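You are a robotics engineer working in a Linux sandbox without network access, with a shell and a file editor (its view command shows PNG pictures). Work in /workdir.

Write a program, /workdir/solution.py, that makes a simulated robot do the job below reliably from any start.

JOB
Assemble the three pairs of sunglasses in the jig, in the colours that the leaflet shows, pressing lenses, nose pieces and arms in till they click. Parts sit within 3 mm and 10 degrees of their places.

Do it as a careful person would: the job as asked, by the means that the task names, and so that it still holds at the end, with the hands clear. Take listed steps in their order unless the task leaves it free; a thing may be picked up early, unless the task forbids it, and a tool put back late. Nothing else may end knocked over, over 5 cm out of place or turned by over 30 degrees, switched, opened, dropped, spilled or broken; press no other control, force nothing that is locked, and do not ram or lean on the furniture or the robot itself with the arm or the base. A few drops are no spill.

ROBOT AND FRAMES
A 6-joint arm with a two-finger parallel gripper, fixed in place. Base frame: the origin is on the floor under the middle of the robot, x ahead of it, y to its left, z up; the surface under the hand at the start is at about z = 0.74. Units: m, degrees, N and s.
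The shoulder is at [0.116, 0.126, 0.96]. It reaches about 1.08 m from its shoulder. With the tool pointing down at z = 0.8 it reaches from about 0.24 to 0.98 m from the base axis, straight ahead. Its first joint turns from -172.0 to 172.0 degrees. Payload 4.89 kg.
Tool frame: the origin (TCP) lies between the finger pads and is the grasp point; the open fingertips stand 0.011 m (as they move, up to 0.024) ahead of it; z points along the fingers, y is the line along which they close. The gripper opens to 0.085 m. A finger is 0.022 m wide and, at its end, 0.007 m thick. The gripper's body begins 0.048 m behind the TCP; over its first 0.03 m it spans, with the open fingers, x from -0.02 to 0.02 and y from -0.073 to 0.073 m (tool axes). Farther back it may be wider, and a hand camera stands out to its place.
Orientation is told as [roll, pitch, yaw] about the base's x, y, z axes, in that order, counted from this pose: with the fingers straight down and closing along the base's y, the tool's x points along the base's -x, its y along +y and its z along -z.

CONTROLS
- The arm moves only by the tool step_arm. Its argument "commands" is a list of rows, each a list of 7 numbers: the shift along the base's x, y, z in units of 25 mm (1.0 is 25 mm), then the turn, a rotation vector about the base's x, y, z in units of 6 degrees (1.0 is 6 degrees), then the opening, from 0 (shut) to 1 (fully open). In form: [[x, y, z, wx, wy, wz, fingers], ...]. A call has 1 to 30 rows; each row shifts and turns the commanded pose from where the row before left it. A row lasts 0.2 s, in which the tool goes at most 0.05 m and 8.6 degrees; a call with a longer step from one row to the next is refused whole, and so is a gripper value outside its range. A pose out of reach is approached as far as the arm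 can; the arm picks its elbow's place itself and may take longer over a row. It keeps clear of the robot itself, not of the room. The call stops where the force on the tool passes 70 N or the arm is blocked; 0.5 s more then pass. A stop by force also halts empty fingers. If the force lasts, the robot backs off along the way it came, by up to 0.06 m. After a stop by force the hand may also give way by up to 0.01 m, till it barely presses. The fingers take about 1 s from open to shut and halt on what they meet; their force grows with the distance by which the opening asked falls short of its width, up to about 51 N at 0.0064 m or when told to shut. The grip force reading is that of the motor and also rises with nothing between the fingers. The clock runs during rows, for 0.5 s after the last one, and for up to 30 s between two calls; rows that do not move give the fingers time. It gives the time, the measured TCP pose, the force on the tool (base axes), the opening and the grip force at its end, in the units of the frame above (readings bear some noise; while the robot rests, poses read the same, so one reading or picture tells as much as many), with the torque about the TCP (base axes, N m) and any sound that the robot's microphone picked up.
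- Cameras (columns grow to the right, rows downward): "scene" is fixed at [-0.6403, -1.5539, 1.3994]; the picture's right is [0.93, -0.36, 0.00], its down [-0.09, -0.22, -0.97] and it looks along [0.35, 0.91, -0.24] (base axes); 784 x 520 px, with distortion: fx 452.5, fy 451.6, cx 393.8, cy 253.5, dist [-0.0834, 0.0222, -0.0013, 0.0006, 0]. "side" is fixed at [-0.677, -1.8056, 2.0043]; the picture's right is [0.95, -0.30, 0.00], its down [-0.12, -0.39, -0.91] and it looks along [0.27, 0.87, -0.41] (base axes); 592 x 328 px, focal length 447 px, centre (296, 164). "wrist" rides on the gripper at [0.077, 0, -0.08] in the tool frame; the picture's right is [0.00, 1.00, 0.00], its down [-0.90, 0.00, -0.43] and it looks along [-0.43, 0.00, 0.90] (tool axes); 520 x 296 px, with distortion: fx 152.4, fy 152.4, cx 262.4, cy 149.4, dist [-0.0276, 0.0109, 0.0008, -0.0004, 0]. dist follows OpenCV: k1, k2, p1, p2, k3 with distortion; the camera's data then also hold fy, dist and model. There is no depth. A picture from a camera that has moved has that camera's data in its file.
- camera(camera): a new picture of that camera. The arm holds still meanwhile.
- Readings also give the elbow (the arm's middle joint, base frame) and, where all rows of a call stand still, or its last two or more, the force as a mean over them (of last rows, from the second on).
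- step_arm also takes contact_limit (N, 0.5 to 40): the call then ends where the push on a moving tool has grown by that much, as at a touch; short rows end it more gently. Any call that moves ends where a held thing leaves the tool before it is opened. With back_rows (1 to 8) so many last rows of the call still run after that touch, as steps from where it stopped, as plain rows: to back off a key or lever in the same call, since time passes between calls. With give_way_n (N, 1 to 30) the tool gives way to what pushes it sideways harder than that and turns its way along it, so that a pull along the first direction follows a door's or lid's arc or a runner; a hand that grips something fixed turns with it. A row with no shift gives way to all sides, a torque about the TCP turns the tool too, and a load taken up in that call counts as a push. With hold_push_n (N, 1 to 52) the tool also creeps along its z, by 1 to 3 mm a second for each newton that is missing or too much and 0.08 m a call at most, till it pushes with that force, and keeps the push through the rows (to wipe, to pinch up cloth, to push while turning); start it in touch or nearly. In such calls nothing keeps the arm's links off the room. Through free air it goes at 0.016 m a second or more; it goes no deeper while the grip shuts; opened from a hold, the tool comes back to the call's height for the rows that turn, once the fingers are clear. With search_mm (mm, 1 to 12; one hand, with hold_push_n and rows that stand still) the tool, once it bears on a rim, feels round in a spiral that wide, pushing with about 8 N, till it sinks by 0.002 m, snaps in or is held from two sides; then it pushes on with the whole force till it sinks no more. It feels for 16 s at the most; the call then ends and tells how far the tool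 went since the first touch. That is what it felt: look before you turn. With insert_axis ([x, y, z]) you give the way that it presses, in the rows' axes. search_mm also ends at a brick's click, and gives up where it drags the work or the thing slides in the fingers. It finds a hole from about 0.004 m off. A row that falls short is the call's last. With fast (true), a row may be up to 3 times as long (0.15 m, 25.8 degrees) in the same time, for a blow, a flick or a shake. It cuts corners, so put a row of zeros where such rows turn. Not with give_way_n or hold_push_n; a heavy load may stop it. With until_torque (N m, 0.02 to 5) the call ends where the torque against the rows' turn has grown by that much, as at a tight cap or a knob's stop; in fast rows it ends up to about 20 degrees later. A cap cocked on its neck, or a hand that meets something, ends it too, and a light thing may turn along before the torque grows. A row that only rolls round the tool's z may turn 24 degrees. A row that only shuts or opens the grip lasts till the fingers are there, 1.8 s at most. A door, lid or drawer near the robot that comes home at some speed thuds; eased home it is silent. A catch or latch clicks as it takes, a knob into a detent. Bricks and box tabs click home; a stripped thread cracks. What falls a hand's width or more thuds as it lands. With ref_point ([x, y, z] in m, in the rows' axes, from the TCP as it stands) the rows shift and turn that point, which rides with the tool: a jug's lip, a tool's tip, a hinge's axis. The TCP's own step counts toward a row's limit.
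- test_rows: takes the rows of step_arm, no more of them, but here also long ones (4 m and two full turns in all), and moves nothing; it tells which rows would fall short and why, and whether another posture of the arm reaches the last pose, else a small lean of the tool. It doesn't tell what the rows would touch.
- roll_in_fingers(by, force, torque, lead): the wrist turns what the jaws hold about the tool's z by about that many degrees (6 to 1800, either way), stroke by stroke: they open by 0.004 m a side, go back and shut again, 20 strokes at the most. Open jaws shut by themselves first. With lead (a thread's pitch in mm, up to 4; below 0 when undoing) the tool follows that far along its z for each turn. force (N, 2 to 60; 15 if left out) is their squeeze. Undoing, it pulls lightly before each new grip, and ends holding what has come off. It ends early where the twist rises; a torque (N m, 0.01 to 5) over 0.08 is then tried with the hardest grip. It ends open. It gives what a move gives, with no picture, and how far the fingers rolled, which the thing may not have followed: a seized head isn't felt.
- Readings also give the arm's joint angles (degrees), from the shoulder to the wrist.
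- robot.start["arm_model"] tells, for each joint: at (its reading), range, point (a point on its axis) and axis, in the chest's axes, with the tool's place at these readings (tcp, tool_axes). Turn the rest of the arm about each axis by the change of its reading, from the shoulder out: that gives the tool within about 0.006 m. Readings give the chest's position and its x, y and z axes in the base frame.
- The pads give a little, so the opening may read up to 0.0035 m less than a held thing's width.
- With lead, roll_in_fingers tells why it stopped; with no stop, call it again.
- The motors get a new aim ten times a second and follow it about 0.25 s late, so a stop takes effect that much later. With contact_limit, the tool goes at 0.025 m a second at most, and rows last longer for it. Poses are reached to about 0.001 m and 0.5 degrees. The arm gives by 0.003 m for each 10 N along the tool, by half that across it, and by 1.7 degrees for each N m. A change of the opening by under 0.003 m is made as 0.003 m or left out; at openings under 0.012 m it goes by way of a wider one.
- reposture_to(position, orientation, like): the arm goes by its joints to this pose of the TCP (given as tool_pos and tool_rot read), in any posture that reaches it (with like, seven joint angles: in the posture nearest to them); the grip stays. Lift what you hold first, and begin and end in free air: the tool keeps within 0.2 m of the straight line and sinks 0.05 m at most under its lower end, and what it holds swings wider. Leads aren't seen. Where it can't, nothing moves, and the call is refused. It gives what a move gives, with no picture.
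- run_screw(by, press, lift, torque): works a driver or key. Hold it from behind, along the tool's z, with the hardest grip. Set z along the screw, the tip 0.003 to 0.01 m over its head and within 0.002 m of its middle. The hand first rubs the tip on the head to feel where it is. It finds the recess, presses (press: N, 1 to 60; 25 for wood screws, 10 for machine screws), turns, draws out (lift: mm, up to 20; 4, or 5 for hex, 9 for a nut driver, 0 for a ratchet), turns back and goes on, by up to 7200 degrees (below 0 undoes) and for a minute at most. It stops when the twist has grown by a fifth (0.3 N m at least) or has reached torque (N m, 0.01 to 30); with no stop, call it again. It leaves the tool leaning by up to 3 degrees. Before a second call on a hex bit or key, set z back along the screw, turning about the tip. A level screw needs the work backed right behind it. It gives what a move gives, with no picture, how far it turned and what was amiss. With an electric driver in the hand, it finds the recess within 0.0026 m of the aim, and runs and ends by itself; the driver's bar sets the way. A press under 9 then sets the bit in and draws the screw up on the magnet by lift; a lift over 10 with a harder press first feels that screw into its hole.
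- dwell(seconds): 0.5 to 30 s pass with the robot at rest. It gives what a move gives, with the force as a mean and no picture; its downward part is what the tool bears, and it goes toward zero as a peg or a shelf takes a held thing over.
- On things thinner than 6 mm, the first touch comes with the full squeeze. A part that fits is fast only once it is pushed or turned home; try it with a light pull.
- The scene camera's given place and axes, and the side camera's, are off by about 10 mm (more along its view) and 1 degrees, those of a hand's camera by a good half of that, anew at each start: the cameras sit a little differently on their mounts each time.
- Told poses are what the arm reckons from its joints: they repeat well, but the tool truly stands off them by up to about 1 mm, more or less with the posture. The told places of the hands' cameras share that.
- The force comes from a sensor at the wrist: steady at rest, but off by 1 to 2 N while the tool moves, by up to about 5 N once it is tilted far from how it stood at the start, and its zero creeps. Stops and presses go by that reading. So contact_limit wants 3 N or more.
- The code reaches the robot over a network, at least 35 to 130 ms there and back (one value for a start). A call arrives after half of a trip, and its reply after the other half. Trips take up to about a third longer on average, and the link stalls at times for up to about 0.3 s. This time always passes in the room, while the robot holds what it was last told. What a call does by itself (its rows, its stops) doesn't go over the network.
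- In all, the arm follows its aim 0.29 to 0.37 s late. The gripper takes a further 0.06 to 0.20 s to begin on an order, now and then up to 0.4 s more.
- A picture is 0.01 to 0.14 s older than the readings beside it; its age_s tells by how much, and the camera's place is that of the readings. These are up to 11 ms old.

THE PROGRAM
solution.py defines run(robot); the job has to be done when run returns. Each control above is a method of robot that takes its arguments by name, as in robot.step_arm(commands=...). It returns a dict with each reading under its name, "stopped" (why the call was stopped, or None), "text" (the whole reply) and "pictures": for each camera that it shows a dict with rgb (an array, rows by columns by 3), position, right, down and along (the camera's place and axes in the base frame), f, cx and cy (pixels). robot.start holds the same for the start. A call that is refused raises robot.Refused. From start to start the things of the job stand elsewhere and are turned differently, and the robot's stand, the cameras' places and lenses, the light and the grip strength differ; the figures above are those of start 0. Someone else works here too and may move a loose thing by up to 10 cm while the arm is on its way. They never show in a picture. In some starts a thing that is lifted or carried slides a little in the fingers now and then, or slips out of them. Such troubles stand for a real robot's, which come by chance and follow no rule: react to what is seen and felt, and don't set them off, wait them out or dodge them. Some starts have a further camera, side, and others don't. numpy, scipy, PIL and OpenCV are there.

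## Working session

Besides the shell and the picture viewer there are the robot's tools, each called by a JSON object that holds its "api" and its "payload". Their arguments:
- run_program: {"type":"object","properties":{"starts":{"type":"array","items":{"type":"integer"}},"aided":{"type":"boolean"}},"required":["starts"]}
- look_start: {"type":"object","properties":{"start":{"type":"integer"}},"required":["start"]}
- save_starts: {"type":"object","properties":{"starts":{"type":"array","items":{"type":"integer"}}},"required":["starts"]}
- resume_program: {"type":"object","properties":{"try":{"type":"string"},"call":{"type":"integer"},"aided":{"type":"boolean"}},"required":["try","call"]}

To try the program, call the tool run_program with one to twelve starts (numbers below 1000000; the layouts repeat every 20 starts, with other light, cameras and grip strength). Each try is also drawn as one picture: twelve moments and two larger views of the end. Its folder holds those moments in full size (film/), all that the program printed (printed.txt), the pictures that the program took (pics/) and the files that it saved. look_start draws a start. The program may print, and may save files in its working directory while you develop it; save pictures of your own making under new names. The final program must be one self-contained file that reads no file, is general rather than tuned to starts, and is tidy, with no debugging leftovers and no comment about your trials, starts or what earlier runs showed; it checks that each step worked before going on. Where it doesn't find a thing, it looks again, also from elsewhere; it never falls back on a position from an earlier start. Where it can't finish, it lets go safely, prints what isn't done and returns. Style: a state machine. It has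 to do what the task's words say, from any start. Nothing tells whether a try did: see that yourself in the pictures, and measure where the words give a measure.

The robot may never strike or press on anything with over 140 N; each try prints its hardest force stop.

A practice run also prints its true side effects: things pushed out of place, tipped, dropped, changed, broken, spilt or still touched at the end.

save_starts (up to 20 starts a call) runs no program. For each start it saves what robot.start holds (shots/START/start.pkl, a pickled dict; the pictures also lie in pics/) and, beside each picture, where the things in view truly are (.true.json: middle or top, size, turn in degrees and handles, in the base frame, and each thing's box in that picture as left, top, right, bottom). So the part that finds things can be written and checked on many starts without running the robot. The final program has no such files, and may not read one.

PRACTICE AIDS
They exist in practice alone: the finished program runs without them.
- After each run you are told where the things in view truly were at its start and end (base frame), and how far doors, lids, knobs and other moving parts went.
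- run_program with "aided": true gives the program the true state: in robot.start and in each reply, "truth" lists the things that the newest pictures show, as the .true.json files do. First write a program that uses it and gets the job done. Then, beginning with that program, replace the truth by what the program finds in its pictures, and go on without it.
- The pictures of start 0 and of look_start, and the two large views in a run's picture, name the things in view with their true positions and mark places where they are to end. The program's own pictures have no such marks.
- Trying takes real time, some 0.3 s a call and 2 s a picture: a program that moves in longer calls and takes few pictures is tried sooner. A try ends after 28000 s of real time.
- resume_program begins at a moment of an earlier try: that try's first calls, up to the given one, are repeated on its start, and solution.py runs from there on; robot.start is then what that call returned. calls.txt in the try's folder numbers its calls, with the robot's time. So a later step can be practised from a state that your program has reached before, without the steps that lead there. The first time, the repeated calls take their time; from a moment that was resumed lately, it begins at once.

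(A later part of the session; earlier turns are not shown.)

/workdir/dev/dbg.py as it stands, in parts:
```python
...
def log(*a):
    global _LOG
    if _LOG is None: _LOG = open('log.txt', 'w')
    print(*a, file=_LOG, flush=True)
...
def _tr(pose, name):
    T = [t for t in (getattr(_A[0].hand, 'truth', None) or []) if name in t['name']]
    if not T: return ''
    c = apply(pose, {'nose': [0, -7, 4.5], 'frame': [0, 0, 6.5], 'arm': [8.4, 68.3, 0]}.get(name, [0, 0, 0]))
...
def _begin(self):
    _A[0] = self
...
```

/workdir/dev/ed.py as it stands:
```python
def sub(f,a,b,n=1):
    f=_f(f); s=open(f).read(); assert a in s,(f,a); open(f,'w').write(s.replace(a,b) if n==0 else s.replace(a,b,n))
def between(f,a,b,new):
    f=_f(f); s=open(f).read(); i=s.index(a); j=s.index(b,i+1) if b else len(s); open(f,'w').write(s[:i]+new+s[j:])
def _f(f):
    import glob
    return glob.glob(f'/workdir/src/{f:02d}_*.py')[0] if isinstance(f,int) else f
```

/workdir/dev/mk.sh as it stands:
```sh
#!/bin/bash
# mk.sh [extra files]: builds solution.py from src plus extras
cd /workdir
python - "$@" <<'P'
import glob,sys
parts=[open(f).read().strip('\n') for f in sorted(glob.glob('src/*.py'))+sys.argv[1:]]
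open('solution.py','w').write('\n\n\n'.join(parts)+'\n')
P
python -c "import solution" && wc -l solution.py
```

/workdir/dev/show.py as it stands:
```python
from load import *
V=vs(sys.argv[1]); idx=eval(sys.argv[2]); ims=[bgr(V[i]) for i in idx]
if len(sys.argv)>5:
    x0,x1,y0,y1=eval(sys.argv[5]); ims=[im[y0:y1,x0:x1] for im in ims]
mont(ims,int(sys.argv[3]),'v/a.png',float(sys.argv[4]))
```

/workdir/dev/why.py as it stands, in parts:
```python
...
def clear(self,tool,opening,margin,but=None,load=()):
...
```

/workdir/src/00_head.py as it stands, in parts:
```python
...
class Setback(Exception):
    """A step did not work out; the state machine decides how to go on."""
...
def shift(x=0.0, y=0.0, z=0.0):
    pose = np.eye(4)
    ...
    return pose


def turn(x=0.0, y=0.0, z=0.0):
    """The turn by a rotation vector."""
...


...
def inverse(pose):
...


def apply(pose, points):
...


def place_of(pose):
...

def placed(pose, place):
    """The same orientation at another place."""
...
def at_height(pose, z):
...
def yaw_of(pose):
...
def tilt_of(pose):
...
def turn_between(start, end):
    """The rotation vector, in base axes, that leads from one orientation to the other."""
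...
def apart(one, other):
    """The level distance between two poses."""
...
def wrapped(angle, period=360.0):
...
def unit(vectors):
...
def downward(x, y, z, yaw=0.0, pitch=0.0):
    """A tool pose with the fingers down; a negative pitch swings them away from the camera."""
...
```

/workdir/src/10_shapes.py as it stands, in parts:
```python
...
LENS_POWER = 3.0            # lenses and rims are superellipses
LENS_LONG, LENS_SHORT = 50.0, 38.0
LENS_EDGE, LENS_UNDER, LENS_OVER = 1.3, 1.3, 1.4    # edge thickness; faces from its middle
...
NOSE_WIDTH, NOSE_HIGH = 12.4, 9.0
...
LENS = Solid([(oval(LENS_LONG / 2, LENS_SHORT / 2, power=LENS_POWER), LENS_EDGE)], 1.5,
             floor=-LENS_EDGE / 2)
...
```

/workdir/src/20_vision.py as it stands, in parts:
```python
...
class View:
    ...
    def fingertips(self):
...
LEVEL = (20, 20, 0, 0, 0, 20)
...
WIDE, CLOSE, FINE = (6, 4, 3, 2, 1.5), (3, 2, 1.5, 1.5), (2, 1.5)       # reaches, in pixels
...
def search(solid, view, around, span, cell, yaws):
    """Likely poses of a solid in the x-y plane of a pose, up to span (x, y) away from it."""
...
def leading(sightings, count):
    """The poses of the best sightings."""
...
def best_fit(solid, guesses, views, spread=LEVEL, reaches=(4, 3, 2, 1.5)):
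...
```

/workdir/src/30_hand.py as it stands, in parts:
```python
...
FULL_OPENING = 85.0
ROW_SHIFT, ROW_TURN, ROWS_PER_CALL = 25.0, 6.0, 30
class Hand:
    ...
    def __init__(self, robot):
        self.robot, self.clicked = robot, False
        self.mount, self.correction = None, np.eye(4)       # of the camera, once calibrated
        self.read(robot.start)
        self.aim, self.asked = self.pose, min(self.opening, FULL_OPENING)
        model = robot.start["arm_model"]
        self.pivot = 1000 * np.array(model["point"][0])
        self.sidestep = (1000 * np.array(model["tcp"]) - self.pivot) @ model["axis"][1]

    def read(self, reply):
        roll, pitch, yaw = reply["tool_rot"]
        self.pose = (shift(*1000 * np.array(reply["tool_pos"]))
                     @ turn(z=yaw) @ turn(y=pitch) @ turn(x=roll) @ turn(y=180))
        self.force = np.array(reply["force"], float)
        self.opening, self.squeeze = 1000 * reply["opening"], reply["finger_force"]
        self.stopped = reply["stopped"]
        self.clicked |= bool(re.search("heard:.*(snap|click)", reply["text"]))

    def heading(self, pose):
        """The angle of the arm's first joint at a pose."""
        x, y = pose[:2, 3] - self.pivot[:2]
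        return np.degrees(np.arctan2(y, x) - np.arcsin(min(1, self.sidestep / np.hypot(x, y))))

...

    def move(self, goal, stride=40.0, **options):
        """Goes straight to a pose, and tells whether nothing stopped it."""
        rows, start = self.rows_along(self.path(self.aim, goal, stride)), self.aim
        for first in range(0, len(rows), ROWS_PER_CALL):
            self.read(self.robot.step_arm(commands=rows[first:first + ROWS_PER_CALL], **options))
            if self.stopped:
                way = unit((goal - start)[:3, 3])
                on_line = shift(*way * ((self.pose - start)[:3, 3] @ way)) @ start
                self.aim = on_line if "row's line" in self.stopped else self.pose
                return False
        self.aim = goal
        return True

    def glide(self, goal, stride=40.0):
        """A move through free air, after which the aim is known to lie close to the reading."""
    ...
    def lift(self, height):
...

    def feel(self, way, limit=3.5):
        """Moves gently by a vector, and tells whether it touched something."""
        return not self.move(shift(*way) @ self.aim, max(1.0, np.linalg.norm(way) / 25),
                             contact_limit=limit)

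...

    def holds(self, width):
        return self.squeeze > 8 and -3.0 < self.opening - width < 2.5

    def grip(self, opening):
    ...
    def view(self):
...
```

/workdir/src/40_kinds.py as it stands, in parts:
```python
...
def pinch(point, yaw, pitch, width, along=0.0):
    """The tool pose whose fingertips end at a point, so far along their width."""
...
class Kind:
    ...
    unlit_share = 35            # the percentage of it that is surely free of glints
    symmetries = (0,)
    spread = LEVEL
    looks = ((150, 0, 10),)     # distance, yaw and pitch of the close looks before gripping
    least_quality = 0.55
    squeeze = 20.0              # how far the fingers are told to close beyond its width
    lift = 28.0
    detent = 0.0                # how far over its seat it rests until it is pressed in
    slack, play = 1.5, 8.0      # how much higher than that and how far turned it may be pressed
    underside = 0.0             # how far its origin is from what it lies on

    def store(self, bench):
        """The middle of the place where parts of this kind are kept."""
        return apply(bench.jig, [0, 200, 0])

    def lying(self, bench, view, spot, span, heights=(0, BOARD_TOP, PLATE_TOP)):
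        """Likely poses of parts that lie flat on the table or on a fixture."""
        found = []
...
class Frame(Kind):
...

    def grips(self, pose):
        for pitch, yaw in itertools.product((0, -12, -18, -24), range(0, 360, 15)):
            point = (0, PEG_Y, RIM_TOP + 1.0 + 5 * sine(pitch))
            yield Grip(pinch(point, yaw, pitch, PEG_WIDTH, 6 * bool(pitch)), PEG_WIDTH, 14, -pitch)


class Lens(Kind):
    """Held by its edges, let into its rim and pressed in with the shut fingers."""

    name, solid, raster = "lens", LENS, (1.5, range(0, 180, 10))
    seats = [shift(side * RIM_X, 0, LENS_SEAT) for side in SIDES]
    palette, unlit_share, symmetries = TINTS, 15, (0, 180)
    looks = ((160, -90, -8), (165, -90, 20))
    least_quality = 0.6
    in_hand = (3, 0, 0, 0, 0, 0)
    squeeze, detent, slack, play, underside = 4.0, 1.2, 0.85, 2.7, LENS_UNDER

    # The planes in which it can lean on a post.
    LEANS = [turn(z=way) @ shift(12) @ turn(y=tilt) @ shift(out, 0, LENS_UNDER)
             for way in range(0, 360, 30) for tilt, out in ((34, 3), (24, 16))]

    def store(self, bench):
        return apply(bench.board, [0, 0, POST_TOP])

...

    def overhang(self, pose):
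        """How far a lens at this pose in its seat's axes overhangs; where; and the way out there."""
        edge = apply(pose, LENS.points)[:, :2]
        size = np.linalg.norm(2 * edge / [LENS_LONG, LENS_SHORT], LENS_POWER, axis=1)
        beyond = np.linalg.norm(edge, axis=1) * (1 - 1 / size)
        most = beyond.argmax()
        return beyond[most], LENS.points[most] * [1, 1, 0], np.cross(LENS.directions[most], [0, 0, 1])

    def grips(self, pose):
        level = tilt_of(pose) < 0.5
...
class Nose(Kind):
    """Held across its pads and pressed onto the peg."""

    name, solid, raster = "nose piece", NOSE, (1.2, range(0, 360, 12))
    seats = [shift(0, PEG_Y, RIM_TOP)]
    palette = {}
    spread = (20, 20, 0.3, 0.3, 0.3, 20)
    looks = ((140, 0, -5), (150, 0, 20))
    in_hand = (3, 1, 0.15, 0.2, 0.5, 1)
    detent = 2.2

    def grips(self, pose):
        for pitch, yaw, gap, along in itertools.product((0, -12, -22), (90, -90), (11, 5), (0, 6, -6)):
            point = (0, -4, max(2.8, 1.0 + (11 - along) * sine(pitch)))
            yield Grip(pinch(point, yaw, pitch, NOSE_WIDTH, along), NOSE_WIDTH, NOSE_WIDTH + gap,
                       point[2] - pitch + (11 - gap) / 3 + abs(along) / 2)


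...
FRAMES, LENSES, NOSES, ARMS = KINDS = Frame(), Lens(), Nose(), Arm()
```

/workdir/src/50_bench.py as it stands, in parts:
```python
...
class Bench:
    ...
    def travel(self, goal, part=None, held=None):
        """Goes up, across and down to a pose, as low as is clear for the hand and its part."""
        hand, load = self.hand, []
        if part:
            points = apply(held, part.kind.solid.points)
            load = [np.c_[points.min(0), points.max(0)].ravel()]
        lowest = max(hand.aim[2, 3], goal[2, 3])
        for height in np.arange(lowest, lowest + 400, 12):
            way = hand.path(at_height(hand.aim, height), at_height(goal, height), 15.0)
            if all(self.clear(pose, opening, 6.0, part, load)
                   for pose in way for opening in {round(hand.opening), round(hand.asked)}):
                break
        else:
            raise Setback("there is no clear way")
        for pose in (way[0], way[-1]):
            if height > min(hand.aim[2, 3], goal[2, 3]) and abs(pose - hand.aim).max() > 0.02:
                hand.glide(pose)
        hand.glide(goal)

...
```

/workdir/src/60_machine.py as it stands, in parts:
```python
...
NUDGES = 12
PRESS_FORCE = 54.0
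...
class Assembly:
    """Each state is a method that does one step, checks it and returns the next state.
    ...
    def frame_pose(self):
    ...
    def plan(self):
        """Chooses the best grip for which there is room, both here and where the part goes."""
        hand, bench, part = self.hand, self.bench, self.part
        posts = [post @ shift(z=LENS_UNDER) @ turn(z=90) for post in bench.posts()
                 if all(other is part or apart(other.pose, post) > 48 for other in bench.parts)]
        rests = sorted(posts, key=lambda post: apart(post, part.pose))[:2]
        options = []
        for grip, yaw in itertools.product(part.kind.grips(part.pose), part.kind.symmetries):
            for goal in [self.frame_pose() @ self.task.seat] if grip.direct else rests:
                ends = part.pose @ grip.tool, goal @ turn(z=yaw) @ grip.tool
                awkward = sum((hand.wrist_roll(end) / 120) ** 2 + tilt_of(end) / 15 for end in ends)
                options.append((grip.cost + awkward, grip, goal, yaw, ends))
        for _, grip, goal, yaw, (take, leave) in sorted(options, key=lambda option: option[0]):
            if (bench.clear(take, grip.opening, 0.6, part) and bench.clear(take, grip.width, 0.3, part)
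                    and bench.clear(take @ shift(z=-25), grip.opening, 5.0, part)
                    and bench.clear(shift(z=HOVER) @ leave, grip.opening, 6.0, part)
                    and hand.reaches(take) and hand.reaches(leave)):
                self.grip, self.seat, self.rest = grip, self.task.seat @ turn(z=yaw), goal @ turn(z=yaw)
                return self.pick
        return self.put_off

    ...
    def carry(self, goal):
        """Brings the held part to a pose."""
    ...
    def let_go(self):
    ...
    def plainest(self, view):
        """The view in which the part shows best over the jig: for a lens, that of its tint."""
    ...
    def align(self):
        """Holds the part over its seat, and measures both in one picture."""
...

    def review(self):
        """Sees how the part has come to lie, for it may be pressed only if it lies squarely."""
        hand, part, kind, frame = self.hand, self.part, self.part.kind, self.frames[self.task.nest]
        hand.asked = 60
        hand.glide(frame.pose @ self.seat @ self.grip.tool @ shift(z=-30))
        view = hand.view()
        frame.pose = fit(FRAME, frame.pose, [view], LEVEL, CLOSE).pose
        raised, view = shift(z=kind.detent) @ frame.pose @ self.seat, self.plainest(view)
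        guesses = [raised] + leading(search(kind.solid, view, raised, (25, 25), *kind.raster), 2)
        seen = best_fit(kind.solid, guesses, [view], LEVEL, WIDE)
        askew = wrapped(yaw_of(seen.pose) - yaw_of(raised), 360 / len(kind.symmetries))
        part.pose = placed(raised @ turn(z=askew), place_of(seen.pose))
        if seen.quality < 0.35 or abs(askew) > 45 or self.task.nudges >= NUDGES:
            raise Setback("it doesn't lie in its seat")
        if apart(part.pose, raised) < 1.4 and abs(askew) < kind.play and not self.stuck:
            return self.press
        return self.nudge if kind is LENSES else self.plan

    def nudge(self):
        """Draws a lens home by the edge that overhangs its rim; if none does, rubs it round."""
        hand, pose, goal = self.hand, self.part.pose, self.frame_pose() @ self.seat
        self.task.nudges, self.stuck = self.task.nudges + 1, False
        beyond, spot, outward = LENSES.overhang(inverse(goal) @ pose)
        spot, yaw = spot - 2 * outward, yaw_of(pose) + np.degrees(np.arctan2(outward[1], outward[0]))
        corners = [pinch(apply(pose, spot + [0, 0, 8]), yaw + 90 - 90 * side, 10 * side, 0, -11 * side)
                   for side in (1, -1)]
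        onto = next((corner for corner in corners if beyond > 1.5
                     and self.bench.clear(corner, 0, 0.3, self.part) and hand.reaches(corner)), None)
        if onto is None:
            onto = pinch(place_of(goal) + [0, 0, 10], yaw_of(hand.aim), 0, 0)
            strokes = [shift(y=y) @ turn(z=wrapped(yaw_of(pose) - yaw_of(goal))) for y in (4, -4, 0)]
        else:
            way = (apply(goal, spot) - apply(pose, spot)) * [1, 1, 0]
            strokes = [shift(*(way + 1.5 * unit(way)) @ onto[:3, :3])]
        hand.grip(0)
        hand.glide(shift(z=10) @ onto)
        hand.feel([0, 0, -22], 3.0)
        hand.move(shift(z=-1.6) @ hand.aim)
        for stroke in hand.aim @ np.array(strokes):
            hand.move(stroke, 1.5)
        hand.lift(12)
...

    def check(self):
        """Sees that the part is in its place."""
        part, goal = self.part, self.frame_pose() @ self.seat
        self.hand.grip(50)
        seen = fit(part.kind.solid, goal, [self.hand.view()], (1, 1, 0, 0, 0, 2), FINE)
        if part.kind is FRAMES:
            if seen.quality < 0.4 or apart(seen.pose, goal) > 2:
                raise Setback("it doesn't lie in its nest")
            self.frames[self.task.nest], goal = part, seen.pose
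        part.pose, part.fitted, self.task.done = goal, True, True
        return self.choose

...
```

View /workdir/v/a.png

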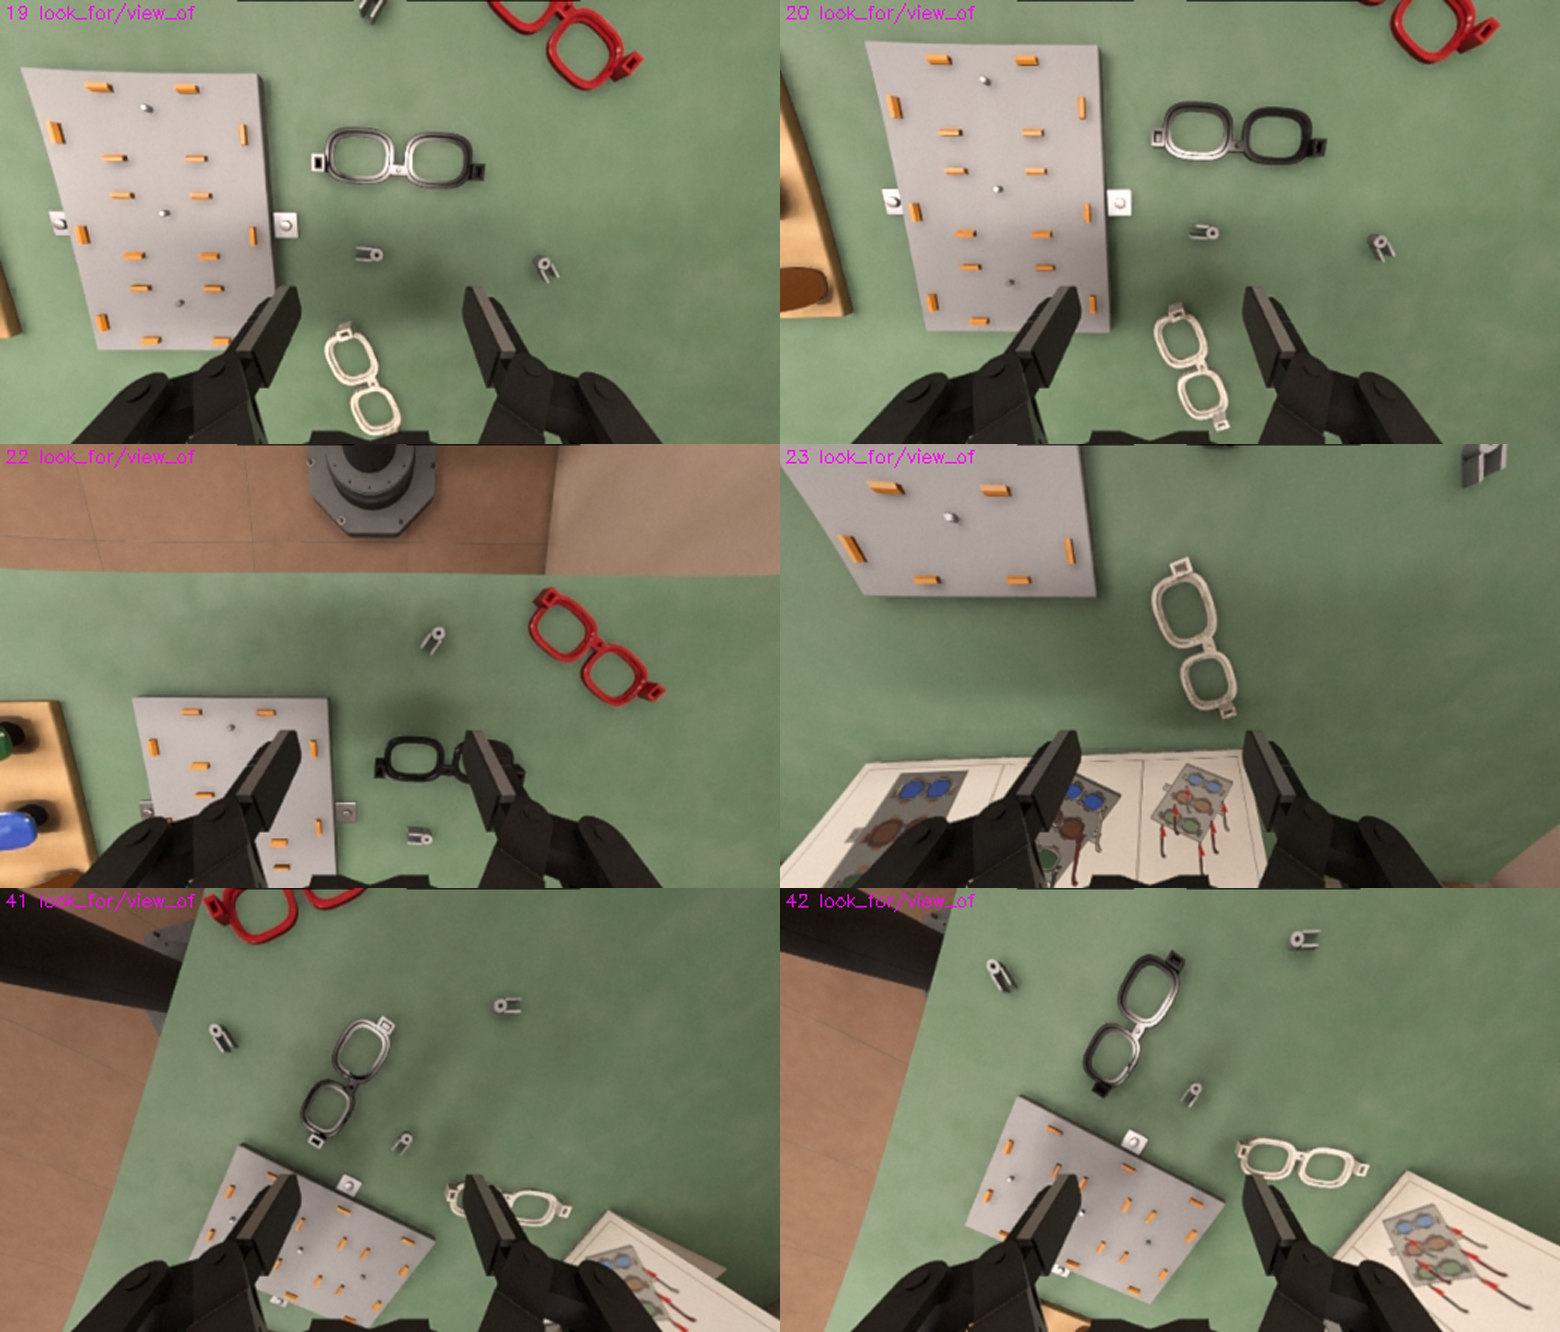

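```bash
cd /workdir && for s in 0 1 2 9; do echo == $s; grep -B4 -A1 "force on" runs/021_start$s/log.txt | cut -c1-170; grep "lies\|set_in.*lens" runs/021_start$s/log.txt | cut -c1-110 | awk '/set_in/{n=0;next} {n++; if(n<8) print (n>1?"      ":"") $0}'; done
```

```text
== 0
   lies #85 [0.9 1.7] -0.5 | true-est [ 0.8 -0.3 -0.3] y-90.0 t5
[683s c528] nudge blue lens of pair 1
   grip 0.0 -> 0.0 41.0N [619.3 -78.7 802.5] y-90.0 t0.2 [ 0.5  0.3 -0.1]
   feel True [629.5 -68.5 783.6] y57.5 t10.0 [ 0.6 -0.3 -0.6] miss [ 6.9 12.3  6. ]
   !! stopped in row 3: the force on the tool passed its limit at 70 N (the readings are from af [628.9 -70.1 782.3] y57.5 t10.0 [ 0.9 -0.5 -0.6] 0.0
[697s c535] review blue lens of pair 1
   lies #42 [ 0.1 -1.6] -1.5 | true-est [ 0.3  0.3 -0.3] y-90.0 t0
         lies #43 [-0.9  0.4] 1.4 | true-est [-0.1  0.8  0.7] y-89.0 t2
         lies #44 [-1.3  1. ] -1.4 | true-est [-0.   0.3 -0.3] y-89.0 t4
         lies #45 [-0.1 -2.4] -4.1 | true-est [ 0.4  0.5 -0.3] y-92.0 t0
         lies #46 [0.3 2.7] 4.2 | true-est [ 0.4 -1.4  0.7] y-87.0 t2
         lies #47 [0.5 2. ] 6.5 | true-est [-0.3 -0.4  0.7] y-89.0 t2
         lies #48 [-0.3 -2.2] 1.0 | true-est [-0.2  0.6 -0.3] y-91.0 t0
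   lies #58 [-0.4 -0.2] -3.3 | true-est [ 0.9 -0.1 -0.3] y-91.0 t0
         lies #59 [ 0.3 -0.8] 1.4 | true-est [ 0.2  0.6 -0.3] y-88.0 t0
   lies #65 [-0.4 -1.6] -3.4 | true-est [ 0.2 -0.2 -0.3] y-90.0 t0
         lies #66 [-0.3  1.3] 2.8 | true-est [0.5 0.7 0.7] y-86.0 t2
         lies #67 [-1.9  0.6] -2.2 | true-est [ 0.8  0.5 -0.3] y-89.0 t4
         lies #68 [4.8 1.2] 7.5 | true-est [-2.3 -1.2 -0.3] y-91.0 t9
         lies #69 [-0.6 -1.1] -6.7 | true-est [ 0.4 -0.3 -0.3] y-94.0 t0
         lies #70 [-0.5 -1.8] -6.4 | true-est [ 0.7  0.8 -0.3] y-91.0 t0
         lies #71 [-0.5 -0.9] 0.2 | true-est [ 0.8 -0.4 -0.3] y-88.0 t0
   lies #77 [-0.2 -0.1] -2.9 | true-est [ 0.9 -0.3 -0.3] y-90.0 t0
         lies #78 [-0.3 -0.7] -1.2 | true-est [ 0.4 -0.2 -0.3] y-88.0 t0
   lies #84 [-0.2 -1.8] -3.3 | true-est [ 1.3  0.3 -0.3] y-89.0 t0
         lies #85 [0.9 1.7] -0.5 | true-est [ 0.8 -0.3 -0.3] y-90.0 t5
         lies #86 [-0.2 -1.5] -5.8 | true-est [ 0.1  0.3 -0.3] y-92.0 t0
         lies #87 [-0.4 -1.7] -2.0 | true-est [ 0.2 -0.3 -0.3] y-91.0 t0
         lies #88 [-0.  -1.3] -0.6 | true-est [ 0.4  0.  -0.3] y-90.0 t0
   lies #94 [-0.3  1. ] 2.5 | true-est [ 0.8 -1.5 -0.3] y-90.0 t0
== 1
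   lies #230 [-1.1  0.5] 1.5 | true-est [0.1 2.2 0.3] y-86.0 t3
[1357s c1757] press blue lens of pair 1
   grip 0.0 -> 0.0 31.6N [670.7 -36.2 802.9] y-90.2 t0.1 [0.6 0.3 0. ]
   feel True [671.1 -36.  781.5] y-90.2 t0.1 [0.6 0.5 0.9] miss [ 0.1 -0.3  3.1]
   !! stopped in row 1: the force on the tool passed its limit at 90 N (the readings are from af [671.6 -36.4 781.6] y-90.1 t1.4 [1.1 0.2 1.8] 0.0
   push (54.0, 5) False [671.5 -35.7 781.2] y-90.1 t0.1 peak [-0.9 -1.1 53.7] miss [ 0.6 -0.   2.8] 
   lies #218 [-0.  -1.7] -3.3 | true-est [ 0.3  1.3 -0.7] y-90.0 t0
         lies #219 [ 0.5 -0.3] 0.5 | true-est [-0.3  4.9  2.3] y-88.0 t16
         lies #220 [ 0.3 -0.6] -0.8 | true-est [0.1 5.3 2.3] y-88.0 t16
         lies #221 [-0.  1.] -0.5 | true-est [0.2 4.6 2.3] y-90.0 t16
         lies #222 [-0.4  0.4] -4.2 | true-est [-0.3  5.1  2.3] y-90.0 t16
         lies #223 [-1.1  0.9] -5.2 | true-est [0.2 6.3 2.3] y-89.0 t17
         lies #224 [1.1 0.5] 2.8 | true-est [0.3 6.  2.3] y-89.0 t16
   lies #240 [-0.  -0.2] -1.8 | true-est [ 0.4  1.  -0.7] y-89.0 t0
== 2
   lies #54 [-0.4 -1.3] 2.1 | true-est [-0.5  0.8 -0.7] y-89.0 t0
   lies #63 [ 0.5 -0.4] 0.5 | true-est [-0.3  0.6 -0.7] y-90.0 t0
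   lies #69 [-0.5 -0.9] -2.1 | true-est [ 0.1  0.9 -0.7] y-88.0 t0
   lies #78 [-0.2 -0.5] -2.1 | true-est [ 0.5  0.8 -0.6] y-89.0 t0
   lies #84 [-0.1 -1.2] -2.7 | true-est [-0.1  0.6 -0.5] y-91.0 t0
         lies #85 [ 0.1 -1. ] -1.3 | true-est [ 0.4  1.5 -0.5] y-88.0 t0
   lies #100 [-0.1 -0.3] -0.6 | true-est [ 0.3  0.4 -0.6] y-90.0 t0
== 9
   lies #67 [ 4.8 -3.4] -4.8 | true-est [ 0.1  2.1 -0.1] y-98.0 t8
[442s c367] nudge brown lens of pair 2
   grip 0.0 -> 0.0 39.8N [ 755.5 -151.6  802.5] y-89.6 t0.1 [-0.1 -0.3  0.4]
   feel True [ 755.4 -151.4  780. ] y-89.6 t0.1 [-9.   3.1 20.9] miss [0.3 1.3 2.2]
   !! stopped in row 6: the force on the tool passed its limit at 70 N (the readings are from af [ 753.7 -151.8  780.4] y-85.0 t0.0 [-0.7  0.4  2.8] 4.4
[456s c375] review brown lens of pair 2
   lies #44 [-0.5 -1.2] -1.0 | true-est [0.6 1.7 0.1] y-92.0 t0
   lies #50 [-0.5 -0.6] 2.4 | true-est [ 0.7  1.5 -0.1] y-90.0 t0
   lies #59 [-0.4 -0.7] -1.9 | true-est [0.8 0.8 0. ] y-90.0 t0
   lies #65 [-0.4 -2.4] -5.3 | true-est [ 0.5  1.7 -0.1] y-94.0 t0
         lies #66 [-1.   0.5] -5.3 | true-est [ 0.8  1.8 -0.1] y-91.0 t5
         lies #67 [ 4.8 -3.4] -4.8 | true-est [ 0.1  2.1 -0.1] y-98.0 t8
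         lies #68 [ 6.7 -3.4] -18.2 | true-est [-0.   2.  -0.1] y-109.0 t11
         lies #69 [-4.8  1.9] -22.9 | true-est [0.7 2.  1.9] y-110.0 t0
         lies #70 [-0.4 -0.3] -16.8 | true-est [0.3 2.6 0.9] y-108.0 t5
         lies #71 [-1.2  0.2] -14.8 | true-est [ 0.7  2.5 -0.1] y-105.0 t5
   lies #84 [ 0.3 -0.5] -1.1 | true-est [-0.   2.2 -0.1] y-91.0 t0
   lies #90 [ 0.1 -0.1] -0.6 | true-est [ 0.7  0.8 -0.2] y-91.0 t0
         lies #171 [-2.6 -0.4] -0.9 | true-est [ 2.   1.1 -0.5] y-87.0 t6
```

```bash
cd /workdir && grep -B22 "lies #65" runs/021_start9/log.txt | cut -c1-170;  python dev/show.py 021_start9 "[57,58,59,63,64,65,66,67,68]" 3 3.4 "(185,335,95,205)"
```

```text
[379s c318] check brown lens of pair 2
   fit check lens #60 q0.59 [754.9 -86.8 753.8] y90.0 t0.0 d[ 0.3 -0.7  0. ] r[ 0.   0.  -0.1] | true-est [0.1 1.8 0.2] y-90.0 t0
[381s c320] choose brown lens of pair 2
[381s c320] find brown lens of pair 2
   look #62 lens [ 833.8 -323.1  763. ] 24 
      brown q0.95 [ 834.3 -323.3  763. ] y89.9 t0.0 | true-est [0.7 0.3 0. ] y-90.0 t0
[388s c328] plan brown lens of pair 2
   grip [ 0.  -0.  18.6] y180.0 t0.0 38.0 45.0 0.0 True False take [ 834.3 -323.3  781.6] y-90.1 t0.0
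[388s c330] pick brown lens of pair 2
   fit pick lens #63 q0.85 [ 834.2 -323.5  763. ] y89.6 t0.0 d[-0.1 -0.2  0. ] r[ 0.   0.  -0.3] | true-est [0.8 0.5 0. ] y-90.0 t0
   feel False [ 833.8 -323.5  782.2] y-90.3 t0.1 [-0.4 -0.5 -0.3] miss [  79.1 -169.4    4.5]
   grip 34.0 -> 38.0 18.8N [ 833.8 -323.4  782.3] y-90.3 t0.2 [-0.3 -0.5  0.1]
[400s c337] gauge brown lens of pair 2
[400s c337] align brown lens of pair 2
   fit sight_held lens #64 q0.74 [ 754.4 -154.3  768.4] y90.1 t0.1 d[ 0.  -0.5 -0. ] r[ 0. -0. -0.] | true-est [0.6 1.3 0.6] y-89.0 t1
   fit sight_held lens #64 q0.85 [ 754.7 -154.2  768.4] y89.9 t1.2 d[ 0.2 -0.4 -0. ] r[ 1.2 -0.  -0.2] | true-est [0.3 1.2 0.6] y-89.0 t1
   fit align frame #64 q0.46 [ 754.6 -120.2  750.2] y-89.8 t0.0 d[-0.1 -0.2  0. ] r[0.  0.  0.1] | true-est [0.4 1.2 0.3] y-90.0 t0
[403s c340] set_in brown lens of pair 2
   feel True [ 754.2 -153.5  777.4] y-89.8 t0.1 [-0.4  0.1  0.3] miss [-0.4  0.1  4.3]
   feel True [ 754.5 -153.5  777.4] y-89.8 t0.1 [-0.5 -0.1  0.1] miss [-0.1  0.1  4.3]
[412s c347] review brown lens of pair 2
   fit review frame #65 q0.35 [ 753.8 -119.3  750.3] y-90.0 t0.0 d[-0.8  1.   0. ] r[ 0.   0.  -0.2] | true-est [ 0.2 -1.7  0.2] y-90.0 t0
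   lies #65 [-0.4 -2.4] -5.3 | true-est [ 0.5  1.7 -0.1] y-94.0 t0
```

View /workdir/v/a.png

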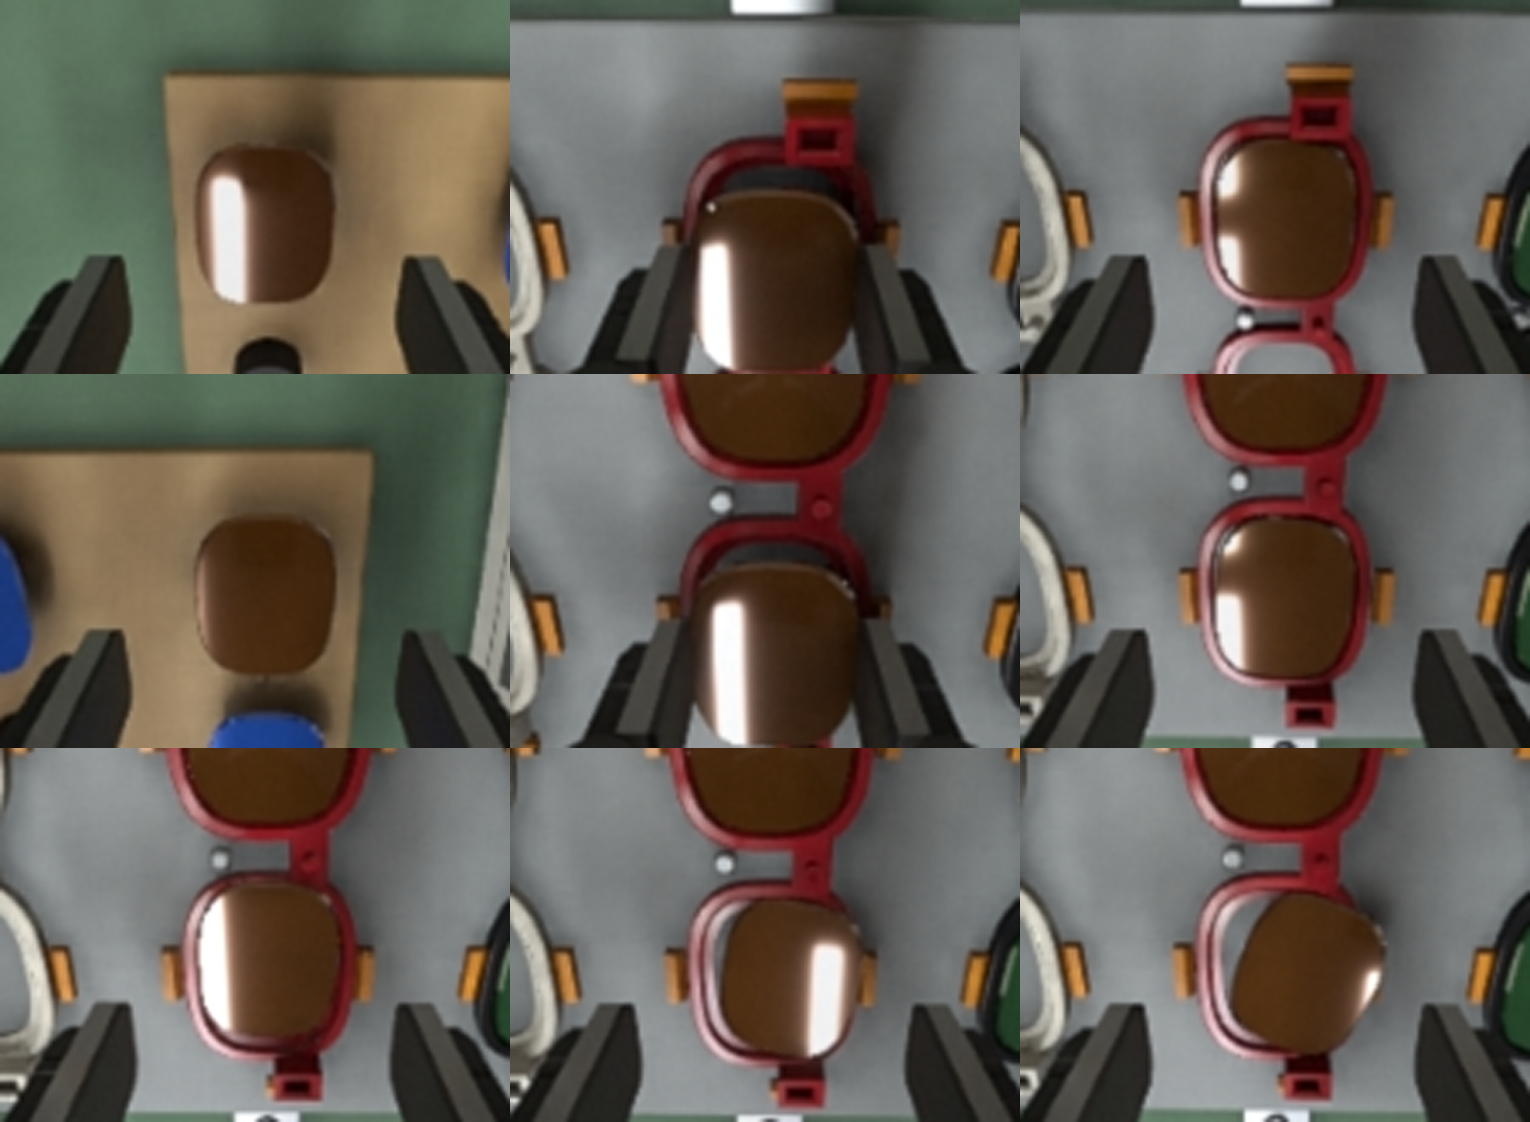

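```bash
cd /workdir && cat > dev/x4.py <<'EOF'
RESUME = ('016_start9', 179)
OFFS = [(0, 0, 5), (0, 0, -6), (0, 0, 9), (2.2, 0, 0), (0, 2.5, 4), (-1.5, -1.5, -5)]
def run(robot):
    A = Assembly(robot); _begin(A); h, b = A.hand, A.bench
    def tr():
        h.view(); return _tr(goal, 'lens')[10:]
    def tpress():
        op = 22; h.grip(op); o = pinch(place_of(goal) + [0, 0, LENS_OVER], 0, 0, op); h.glide(shift(z=20) @ o); h.glide(shift(z=8) @ o); h.feel([0, 0, -12], 3.0)
        z = (h.pose - o)[2, 3]; out = []; start = h.pose; f0 = h.force
        if z < 3:
            for k in range(20):
                load = h.force - f0
                if h.clicked or load[2] > 32: break
                h.move(shift(*(0.6 * (start - h.pose)[:2, 3] + 0.15 * load[:2]).clip(-1, 1), -2) @ h.aim)
            c = h.aim; out.append(('push', round(h.force[2]), h.clicked))
            for a in (3, 6, 0, -3, -6, -9, -12, -15, 0, 6, 12):
                if h.clicked or h.stopped: break
                h.move(c @ turn(z=a)); out.append((a, round(h.force[2]), round(float((h.pose - o)[2, 3]), 1)))
        print(f'   z {z:.1f}', out, h.clicked, h.stopped or '')
        h.move(shift(z=3) @ o); h.move(shift(z=30) @ o); print('   now', tr())
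    for off in OFFS:
        goal = A.frame_pose() @ A.seat; h.clicked = False
        try:
            A.align(); goal = A.frame_pose() @ A.seat
            A.carry(shift(*off[:2], 14) @ goal @ turn(z=off[2])); h.feel([0, 0, -24], 3.0); A.let_go()
            print('PLACED', off, tr()); tpress()
        except Setback as e: print(e); h.lift(20)
        A.part.pose, A.part.fitted, A.task.done = goal, True, True
        if off != OFFS[-1]: A.run(A.choose, until=('gauge',))
EOF
dev/mk.sh dev/dbg.py dev/x4.py
```

```text
1559 solution.py
```

{"api": "resume_program", "payload": {"try": "016_start9", "call": 179, "aided": true}}

```text
start 9: the program ran to its end; ended at 479 s after 225 calls; force stops 2, the hardest at 70 N; side effects: none; picture: runs/024_start9/film.png
truly, at the start (base frame, m): black frame middle [0.583, -0.102, 0.747], turned -106.0 degrees; red frame middle [0.757, 0.083, 0.747], turned -71.0 degrees; white frame middle [0.704, 0.304, 0.747], turned -169.0 degrees; green lens middle [0.666, -0.314, 0.763], turned -100.0 degrees; green lens middle [0.75, -0.388, 0.763], turned -90.0 degrees; brown lens middle [0.671, -0.392, 0.763], turned -84.0 degrees; brown lens middle [0.835, -0.323, 0.763], turned -90.0 degrees; blue lens middle [0.75, -0.323, 0.763], turned -90.0 degrees; blue lens middle [0.835, -0.388, 0.763], turned -90.0 degrees; black arm middle [0.81, -0.511, 0.814], turned 0.0 degrees; black arm middle [0.69, -0.511, 0.814], turned 0.0 degrees; red arm middle [0.65, -0.511, 0.814], turned 0.0 degrees; red arm middle [0.77, -0.511, 0.814], turned 0.0 degrees; white arm middle [0.73, -0.511, 0.814], turned 0.0 degrees; white arm middle [0.85, -0.511, 0.814], turned 0.0 degrees
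truly, at the end (base frame, m): black frame middle [0.84, -0.121, 0.757], turned -90.0 degrees; red frame middle [0.755, -0.12, 0.757], turned -90.0 degrees; white frame middle [0.67, -0.12, 0.757], turned -91.0 degrees; green lens middle [0.839, -0.095, 0.757], turned -70.0 degrees; green lens middle [0.84, -0.155, 0.754], turned -92.0 degrees; brown lens middle [0.755, -0.086, 0.754], turned 93.0 degrees; brown lens middle [0.758, -0.154, 0.756], turned -89.0 degrees; blue lens middle [0.67, -0.154, 0.754], turned -88.0 degrees; blue lens middle [0.67, -0.086, 0.754], turned -89.0 degrees; nose piece middle [0.662, 0.015, 0.745], turned 64.0 degrees; black arm middle [0.81, -0.511, 0.814], turned 0.0 degrees; black arm middle [0.69, -0.511, 0.814], turned 0.0 degrees; red arm middle [0.65, -0.511, 0.814], turned 0.0 degrees; red arm middle [0.77, -0.511, 0.814], turned 0.0 degrees; white arm middle [0.73, -0.511, 0.814], turned 0.0 degrees; white arm middle [0.85, -0.511, 0.814], turned 0.0 degrees
PLACED (0, 0, 5)  [ 1.1 -7.2  4.3] y-70.0 t0
   z 3.5 [] False stopped in row 7: the force on the tool changed by as much as was asked; the commanded pose now lies on the row's line, as far along as the tool got
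   now  [ 1.1 -7.2  4.3] y-70.0 t0
PLACED (0, 0, -6)  [0.4 0.1 2.3] y-94.0 t0
   z 1.9 [('push', 35, False), (3, 34, 0.9), (6, 35, 0.9), (0, 33, -0.1)] True 
   now  [0.4 0.1 1.3] y-92.0 t0
PLACED (0, 0, 9)  [0.4 1.8 2.3] y94.0 t0
   z 2.0 [('push', 35, False), (3, 4, 0.7)] True stopped in row 1: the force on the tool passed its limit at 70 N (the readings are from after the stop); the commanded pose is now the measured one
   now  [-0.6  1.8  1.3] y93.0 t0
PLACED (2.2, 0, 0)  [3.7 0.8 3.3] y-89.0 t3
   z 3.2 [] False stopped in row 9: the force on the tool changed by as much as was asked; the commanded pose now lies on the row's line, as far along as the tool got
   now  [3.7 0.8 3.3] y-89.0 t3
PLACED (0, 2.5, 4)  [2.  1.4 2.3] y-89.0 t0
   z 2.0 [('push', 19, True)] True 
   now  [2.  1.4 1.3] y-89.0 t0
PLACED (-1.5, -1.5, -5)  [0.9 0.3 2.3] y-87.0 t0
   z 1.9 [('push', 33, False), (3, 5, 0.7)] True stopped in row 1: the force on the tool passed its limit at 70 N (the readings are from after the stop); the commanded pose is now the measured one
   now  [0.9 0.3 1.3] y-88.0 t0
```

```bash
cd /workdir && cat > dev/e1.py <<'EOF'
from ed import *
between(60,'    def review(self):','    def check(self):','''    def review(self):
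        """Sees how the part has come to lie, for it may be pressed only if it lies in its seat."""
        hand, part, kind = self.hand, self.part, self.part.kind
        raised = shift(z=kind.detent) @ self.frame_pose() @ self.seat
        hand.asked = 60
        hand.glide(raised @ self.grip.tool @ shift(z=-30))
        view = self.plainest(hand.view())
        guesses = [raised] + leading(search(kind.solid, view, raised, (25, 25), *kind.raster), 2)
        seen = best_fit(kind.solid, guesses, [view], LEVEL, WIDE)
        askew = wrapped(yaw_of(seen.pose) - yaw_of(raised), 360 / len(kind.symmetries))
        part.pose = placed(raised @ turn(z=askew), place_of(seen.pose))
        if apart(part.pose, raised) < 3 and abs(askew) < 10 and not self.stuck:
            return self.press
        if kind is not LENSES or seen.quality < 0.3 or self.task.nudges >= NUDGES:
            raise Setback("it doesn't lie in its seat")
        return self.nudge

    def nudge(self):
        """Draws a lens home by the edge that overhangs its rim, or turns it under two fingertips."""
        hand, pose, goal = self.hand, self.part.pose, self.frame_pose() @ self.seat
        self.task.nudges, self.stuck = self.task.nudges + 1, False
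        spot, outward = LENSES.overhang(inverse(goal) @ pose)
        way = (apply(goal, spot) - apply(pose, spot)) * [1, 1, 0]
        ways = [(pose @ pinch(spot + [0, 0, 8], outward + yaw, 10 * side, 0, -11 * side), 0,
                 shift(*way + 1.5 * unit(way))) for yaw, side in ((0, 1), (180, -1))]
        ways += [(pose @ pinch((0, 0, 8), yaw, 0, LENSES.straddle), LENSES.straddle,
                  at_height(goal, pose[2, 3]) @ inverse(pose)) for yaw in (90, -90)]
        if (abs(wrapped(yaw_of(pose) - yaw_of(goal))) > 3 * apart(pose, goal)) != (self.task.nudges % 3 == 0):
            ways.reverse()
        for onto, opening, stroke in ways:
            if (self.bench.clear(onto, opening, 0.3, self.part)
                    and hand.reaches(onto) and hand.reaches(stroke @ onto)
                    and abs(hand.wrist_roll(stroke @ onto) - hand.wrist_roll(onto)) < 180):
                hand.grip(opening)
                hand.glide(shift(z=10) @ onto)
                hand.feel([0, 0, -22], 3.0)
                hand.move(shift(z=-1.6) @ hand.aim)
                hand.move(stroke @ hand.aim, 1.5)
                hand.leave(14)
                break
        return self.review

    def press(self):
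        """Presses the part with the fingertips till it clicks, unless it is felt to lie too high."""
        hand, kind = self.hand, self.part.kind
        onto = min((self.frame_pose() @ self.seat @ pinch((0, 0, kind.top), yaw, 0, kind.straddle)
                    for yaw in (90, -90)), key=lambda pose: abs(hand.wrist_roll(pose)))
        hand.grip(kind.straddle)
        hand.glide(shift(z=18) @ onto)
        hand.feel([0, 0, -22], 3.0)
        if (hand.pose - onto)[2, 3] < kind.detent + 1.5:
            hand.push(min(PRESS_FORCE, 36 + 6 * self.task.nudges), 5, (3, 6, 0, -3, -6, -10, 10))
        hand.leave(20)
        self.stuck = not hand.clicked
        return self.review if self.stuck else self.check

''')
sub(40,'''    slack, play = 1.5, 8.0      # how much higher than that and how far turned it may be pressed
''','''    top, straddle = 0.0, 0.0    # the height at which it is pressed, and the opening for that
''')
sub(40,'squeeze, detent, slack, play, underside = 4.0, 1.2, 0.85, 2.7, LENS_UNDER','squeeze, detent, underside, top, straddle = 4.0, 1.2, LENS_UNDER, LENS_OVER, 22.0')
sub(40,'    detent = 2.2\n','    detent, top = 2.2, NOSE_HIGH\n')
between(40,'    def overhang(','    def grips(','''    def overhang(self, pose):
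        """The spot of a lens that overhangs its seat most, and the heading of its edge there."""
        edge = apply(pose, LENS.points)[:, :2]
        size = np.linalg.norm(2 * edge / [LENS_LONG, LENS_SHORT], LENS_POWER, axis=1)
        most = np.argmax(np.linalg.norm(edge, axis=1) * (1 - 1 / size))
        x, y, _ = LENS.directions[most]
        return LENS.points[most] * [1, 1, 0] - [2 * y, -2 * x, 0], np.degrees(np.arctan2(-x, y))

''')
between(30,'        model = robot.start["arm_model"]','    def read(','''        model = robot.start["arm_model"]
        joints, axes = 1000 * np.array(model["point"]), np.array(model["axis"])
        self.pivot = joints[0] + 1000 * np.array(robot.start["chest position"])
        self.sidestep = (joints[5] - joints[0]) @ axes[1]
        self.span = np.linalg.norm(np.cross(joints[[3, 4]] - joints[[1, 3]], axes[1]), axis=1).sum()
        self.knuckle = (joints[6] - joints[5]) @ axes[5]
        self.neck = (1000 * np.array(model["tcp"]) - joints[5]) @ axes[6]

''')
between(30,'    def heading(','    def move(','''    def posture(self, pose):
        """The angles of the first and last joint at a pose, and how far the arm has to stretch."""
        x, y, _ = wrist = apply(pose, [0, 0, -self.neck]) - self.pivot
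        heading = np.arctan2(y, x) - np.arcsin(min(1, self.sidestep / np.hypot(x, y)))
        across = np.array([-np.sin(heading), np.cos(heading), 0])
        outward = unit(np.cross(pose[:3, 2], across))
        roll = np.arctan2(outward @ pose[:3, 1], -outward @ pose[:3, 0])
        stretch = np.linalg.norm(np.cross(wrist - self.knuckle * outward, across))
        return np.degrees(heading), np.degrees(roll), stretch

    def wrist_roll(self, pose):
        return self.posture(pose)[1]

    def reaches(self, pose):
        """Whether the arm can take a pose, with a little to spare."""
        _, roll, stretch = self.posture(pose)
        return abs(roll) < 171 and 0.25 * self.span < stretch < self.span - 8 and pose[2, 2] < -0.4

    def drawn_in(self, pose):
        """The pose, brought as much nearer as the arm's length calls for."""
        for _ in range(40):
            if self.posture(pose)[2] > self.span - 6:
                pose = shift(*5 * unit(self.pivot[:2] - pose[:2, 3])) @ pose
        return pose

    def path(self, start, goal, stride):
        """Poses along a straight line, turning the way round that the wrist can follow."""
        ends = []
        for pose in (start, goal):
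            lean = unit(np.cross([0, 0, -1], pose[:3, 2])) * tilt_of(pose)
            heading, roll, _ = self.posture(pose)
            yaw = heading - roll + wrapped(yaw_of(turn(*-lean) @ pose) - heading + roll)
            ends.append(np.r_[place_of(pose), lean, yaw])
        way, swing = np.linalg.norm(ends[1][:3] - ends[0][:3]), np.linalg.norm(ends[1][3:] - ends[0][3:])
        return [shift(*step[:3]) @ turn(*step[3:6]) @ downward(0, 0, 0, step[6])
                for step in np.linspace(*ends, int(max(way / stride, swing / 6.5)) + 2)]

    def rows_along(self, poses):
        return [np.r_[(after - before)[:3, 3] / ROW_SHIFT, turn_between(before, after) / ROW_TURN,
                      self.asked / FULL_OPENING].tolist() for before, after in zip(poses, poses[1:])]

''')
between(30,'    def feel(','    def holds(','''    def leave(self, height):
        """Rises off something that the fingertips have pressed on."""
        goal = shift(z=height) @ self.aim
        if not self.move(goal, 8.0):
            self.glide(goal, 8.0)

    def feel(self, way, limit=3.5):
        """Moves gently by a vector, and tells whether it touched something."""
        return not self.move(shift(*way) @ self.aim, max(1.0, np.linalg.norm(way) / 25),
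                             contact_limit=limit)

    def push(self, force, depth, twists=()):
        """Pushes straight down, up to a force or depth, and twists, until it clicks; then eases off."""
        start, rest, zero = self.pose, self.aim, self.force
        for _ in range(40):
            load, sunk = self.force - zero, start[2, 3] - self.pose[2, 3]
            if self.clicked or load[2] > force or sunk > depth:
                break
            relief = (0.6 * (start - self.pose)[:2, 3] + 0.15 * load[:2]).clip(-1, 1)
            if not self.move(shift(*relief, -min(2.0, force / 6)) @ self.aim):
                break
        for twisted in [self.aim @ turn(z=angle) for angle in twists]:
            if not self.clicked and not self.stopped:
                self.move(twisted)
        self.move(at_height(rest, self.pose[2, 3]))

''')
sub(50,'way = hand.path(at_height(hand.aim, height), at_height(goal, height), 15.0)','way = hand.path(*(hand.drawn_in(at_height(end, height)) for end in (hand.aim, goal)), 15.0)')
sub(60,'''                    and hand.reaches(take) and hand.reaches(leave)):''','''                    and all(map(hand.reaches, (take, shift(z=part.kind.lift) @ take, leave)))):''')
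EOF
python dev/e1.py && cat > dev/x4.py <<'EOF'
RESUME = ('016_start9', 179)
OFFS = [(0, 0, 5), (2.5, 0, 0), (0, 0, 25), (0, 6, 0), (-6, 3, -15), (10, -10, 70)]
def run(robot):
    A = Assembly(robot); _begin(A); h, b = A.hand, A.bench
    print(robot.start['joint angles'], h.posture(h.pose), h.span, h.neck, h.knuckle, h.sidestep)
    for off in OFFS:
        goal = A.frame_pose() @ A.seat; h.clicked = False
        A.align(); goal = A.frame_pose() @ A.seat
        A.carry(shift(*off[:2], 14) @ goal @ turn(z=off[2])); h.feel([0, 0, -24], 3.0); A.let_go()
        log('PLACED', off); s = A.run(A.review, until=('check', 'recover')); print(off, s.__name__, A.task.nudges)
        A.part.pose, A.part.fitted, A.task.done = goal, True, True
        if off != OFFS[-1]: A.run(A.choose, until=('gauge',))
    for p in ((600, 200, 900, 100, -40), (700, 0, 900, -120, 45)):
        h.glide(at_height(h.aim, 900)); h.glide(downward(*p)); print(robot.dwell(seconds=0.5)['joint angles'], h.posture(h.pose))
EOF
dev/mk.sh dev/dbg.py dev/x4.py
```

```text
1566 solution.py
```

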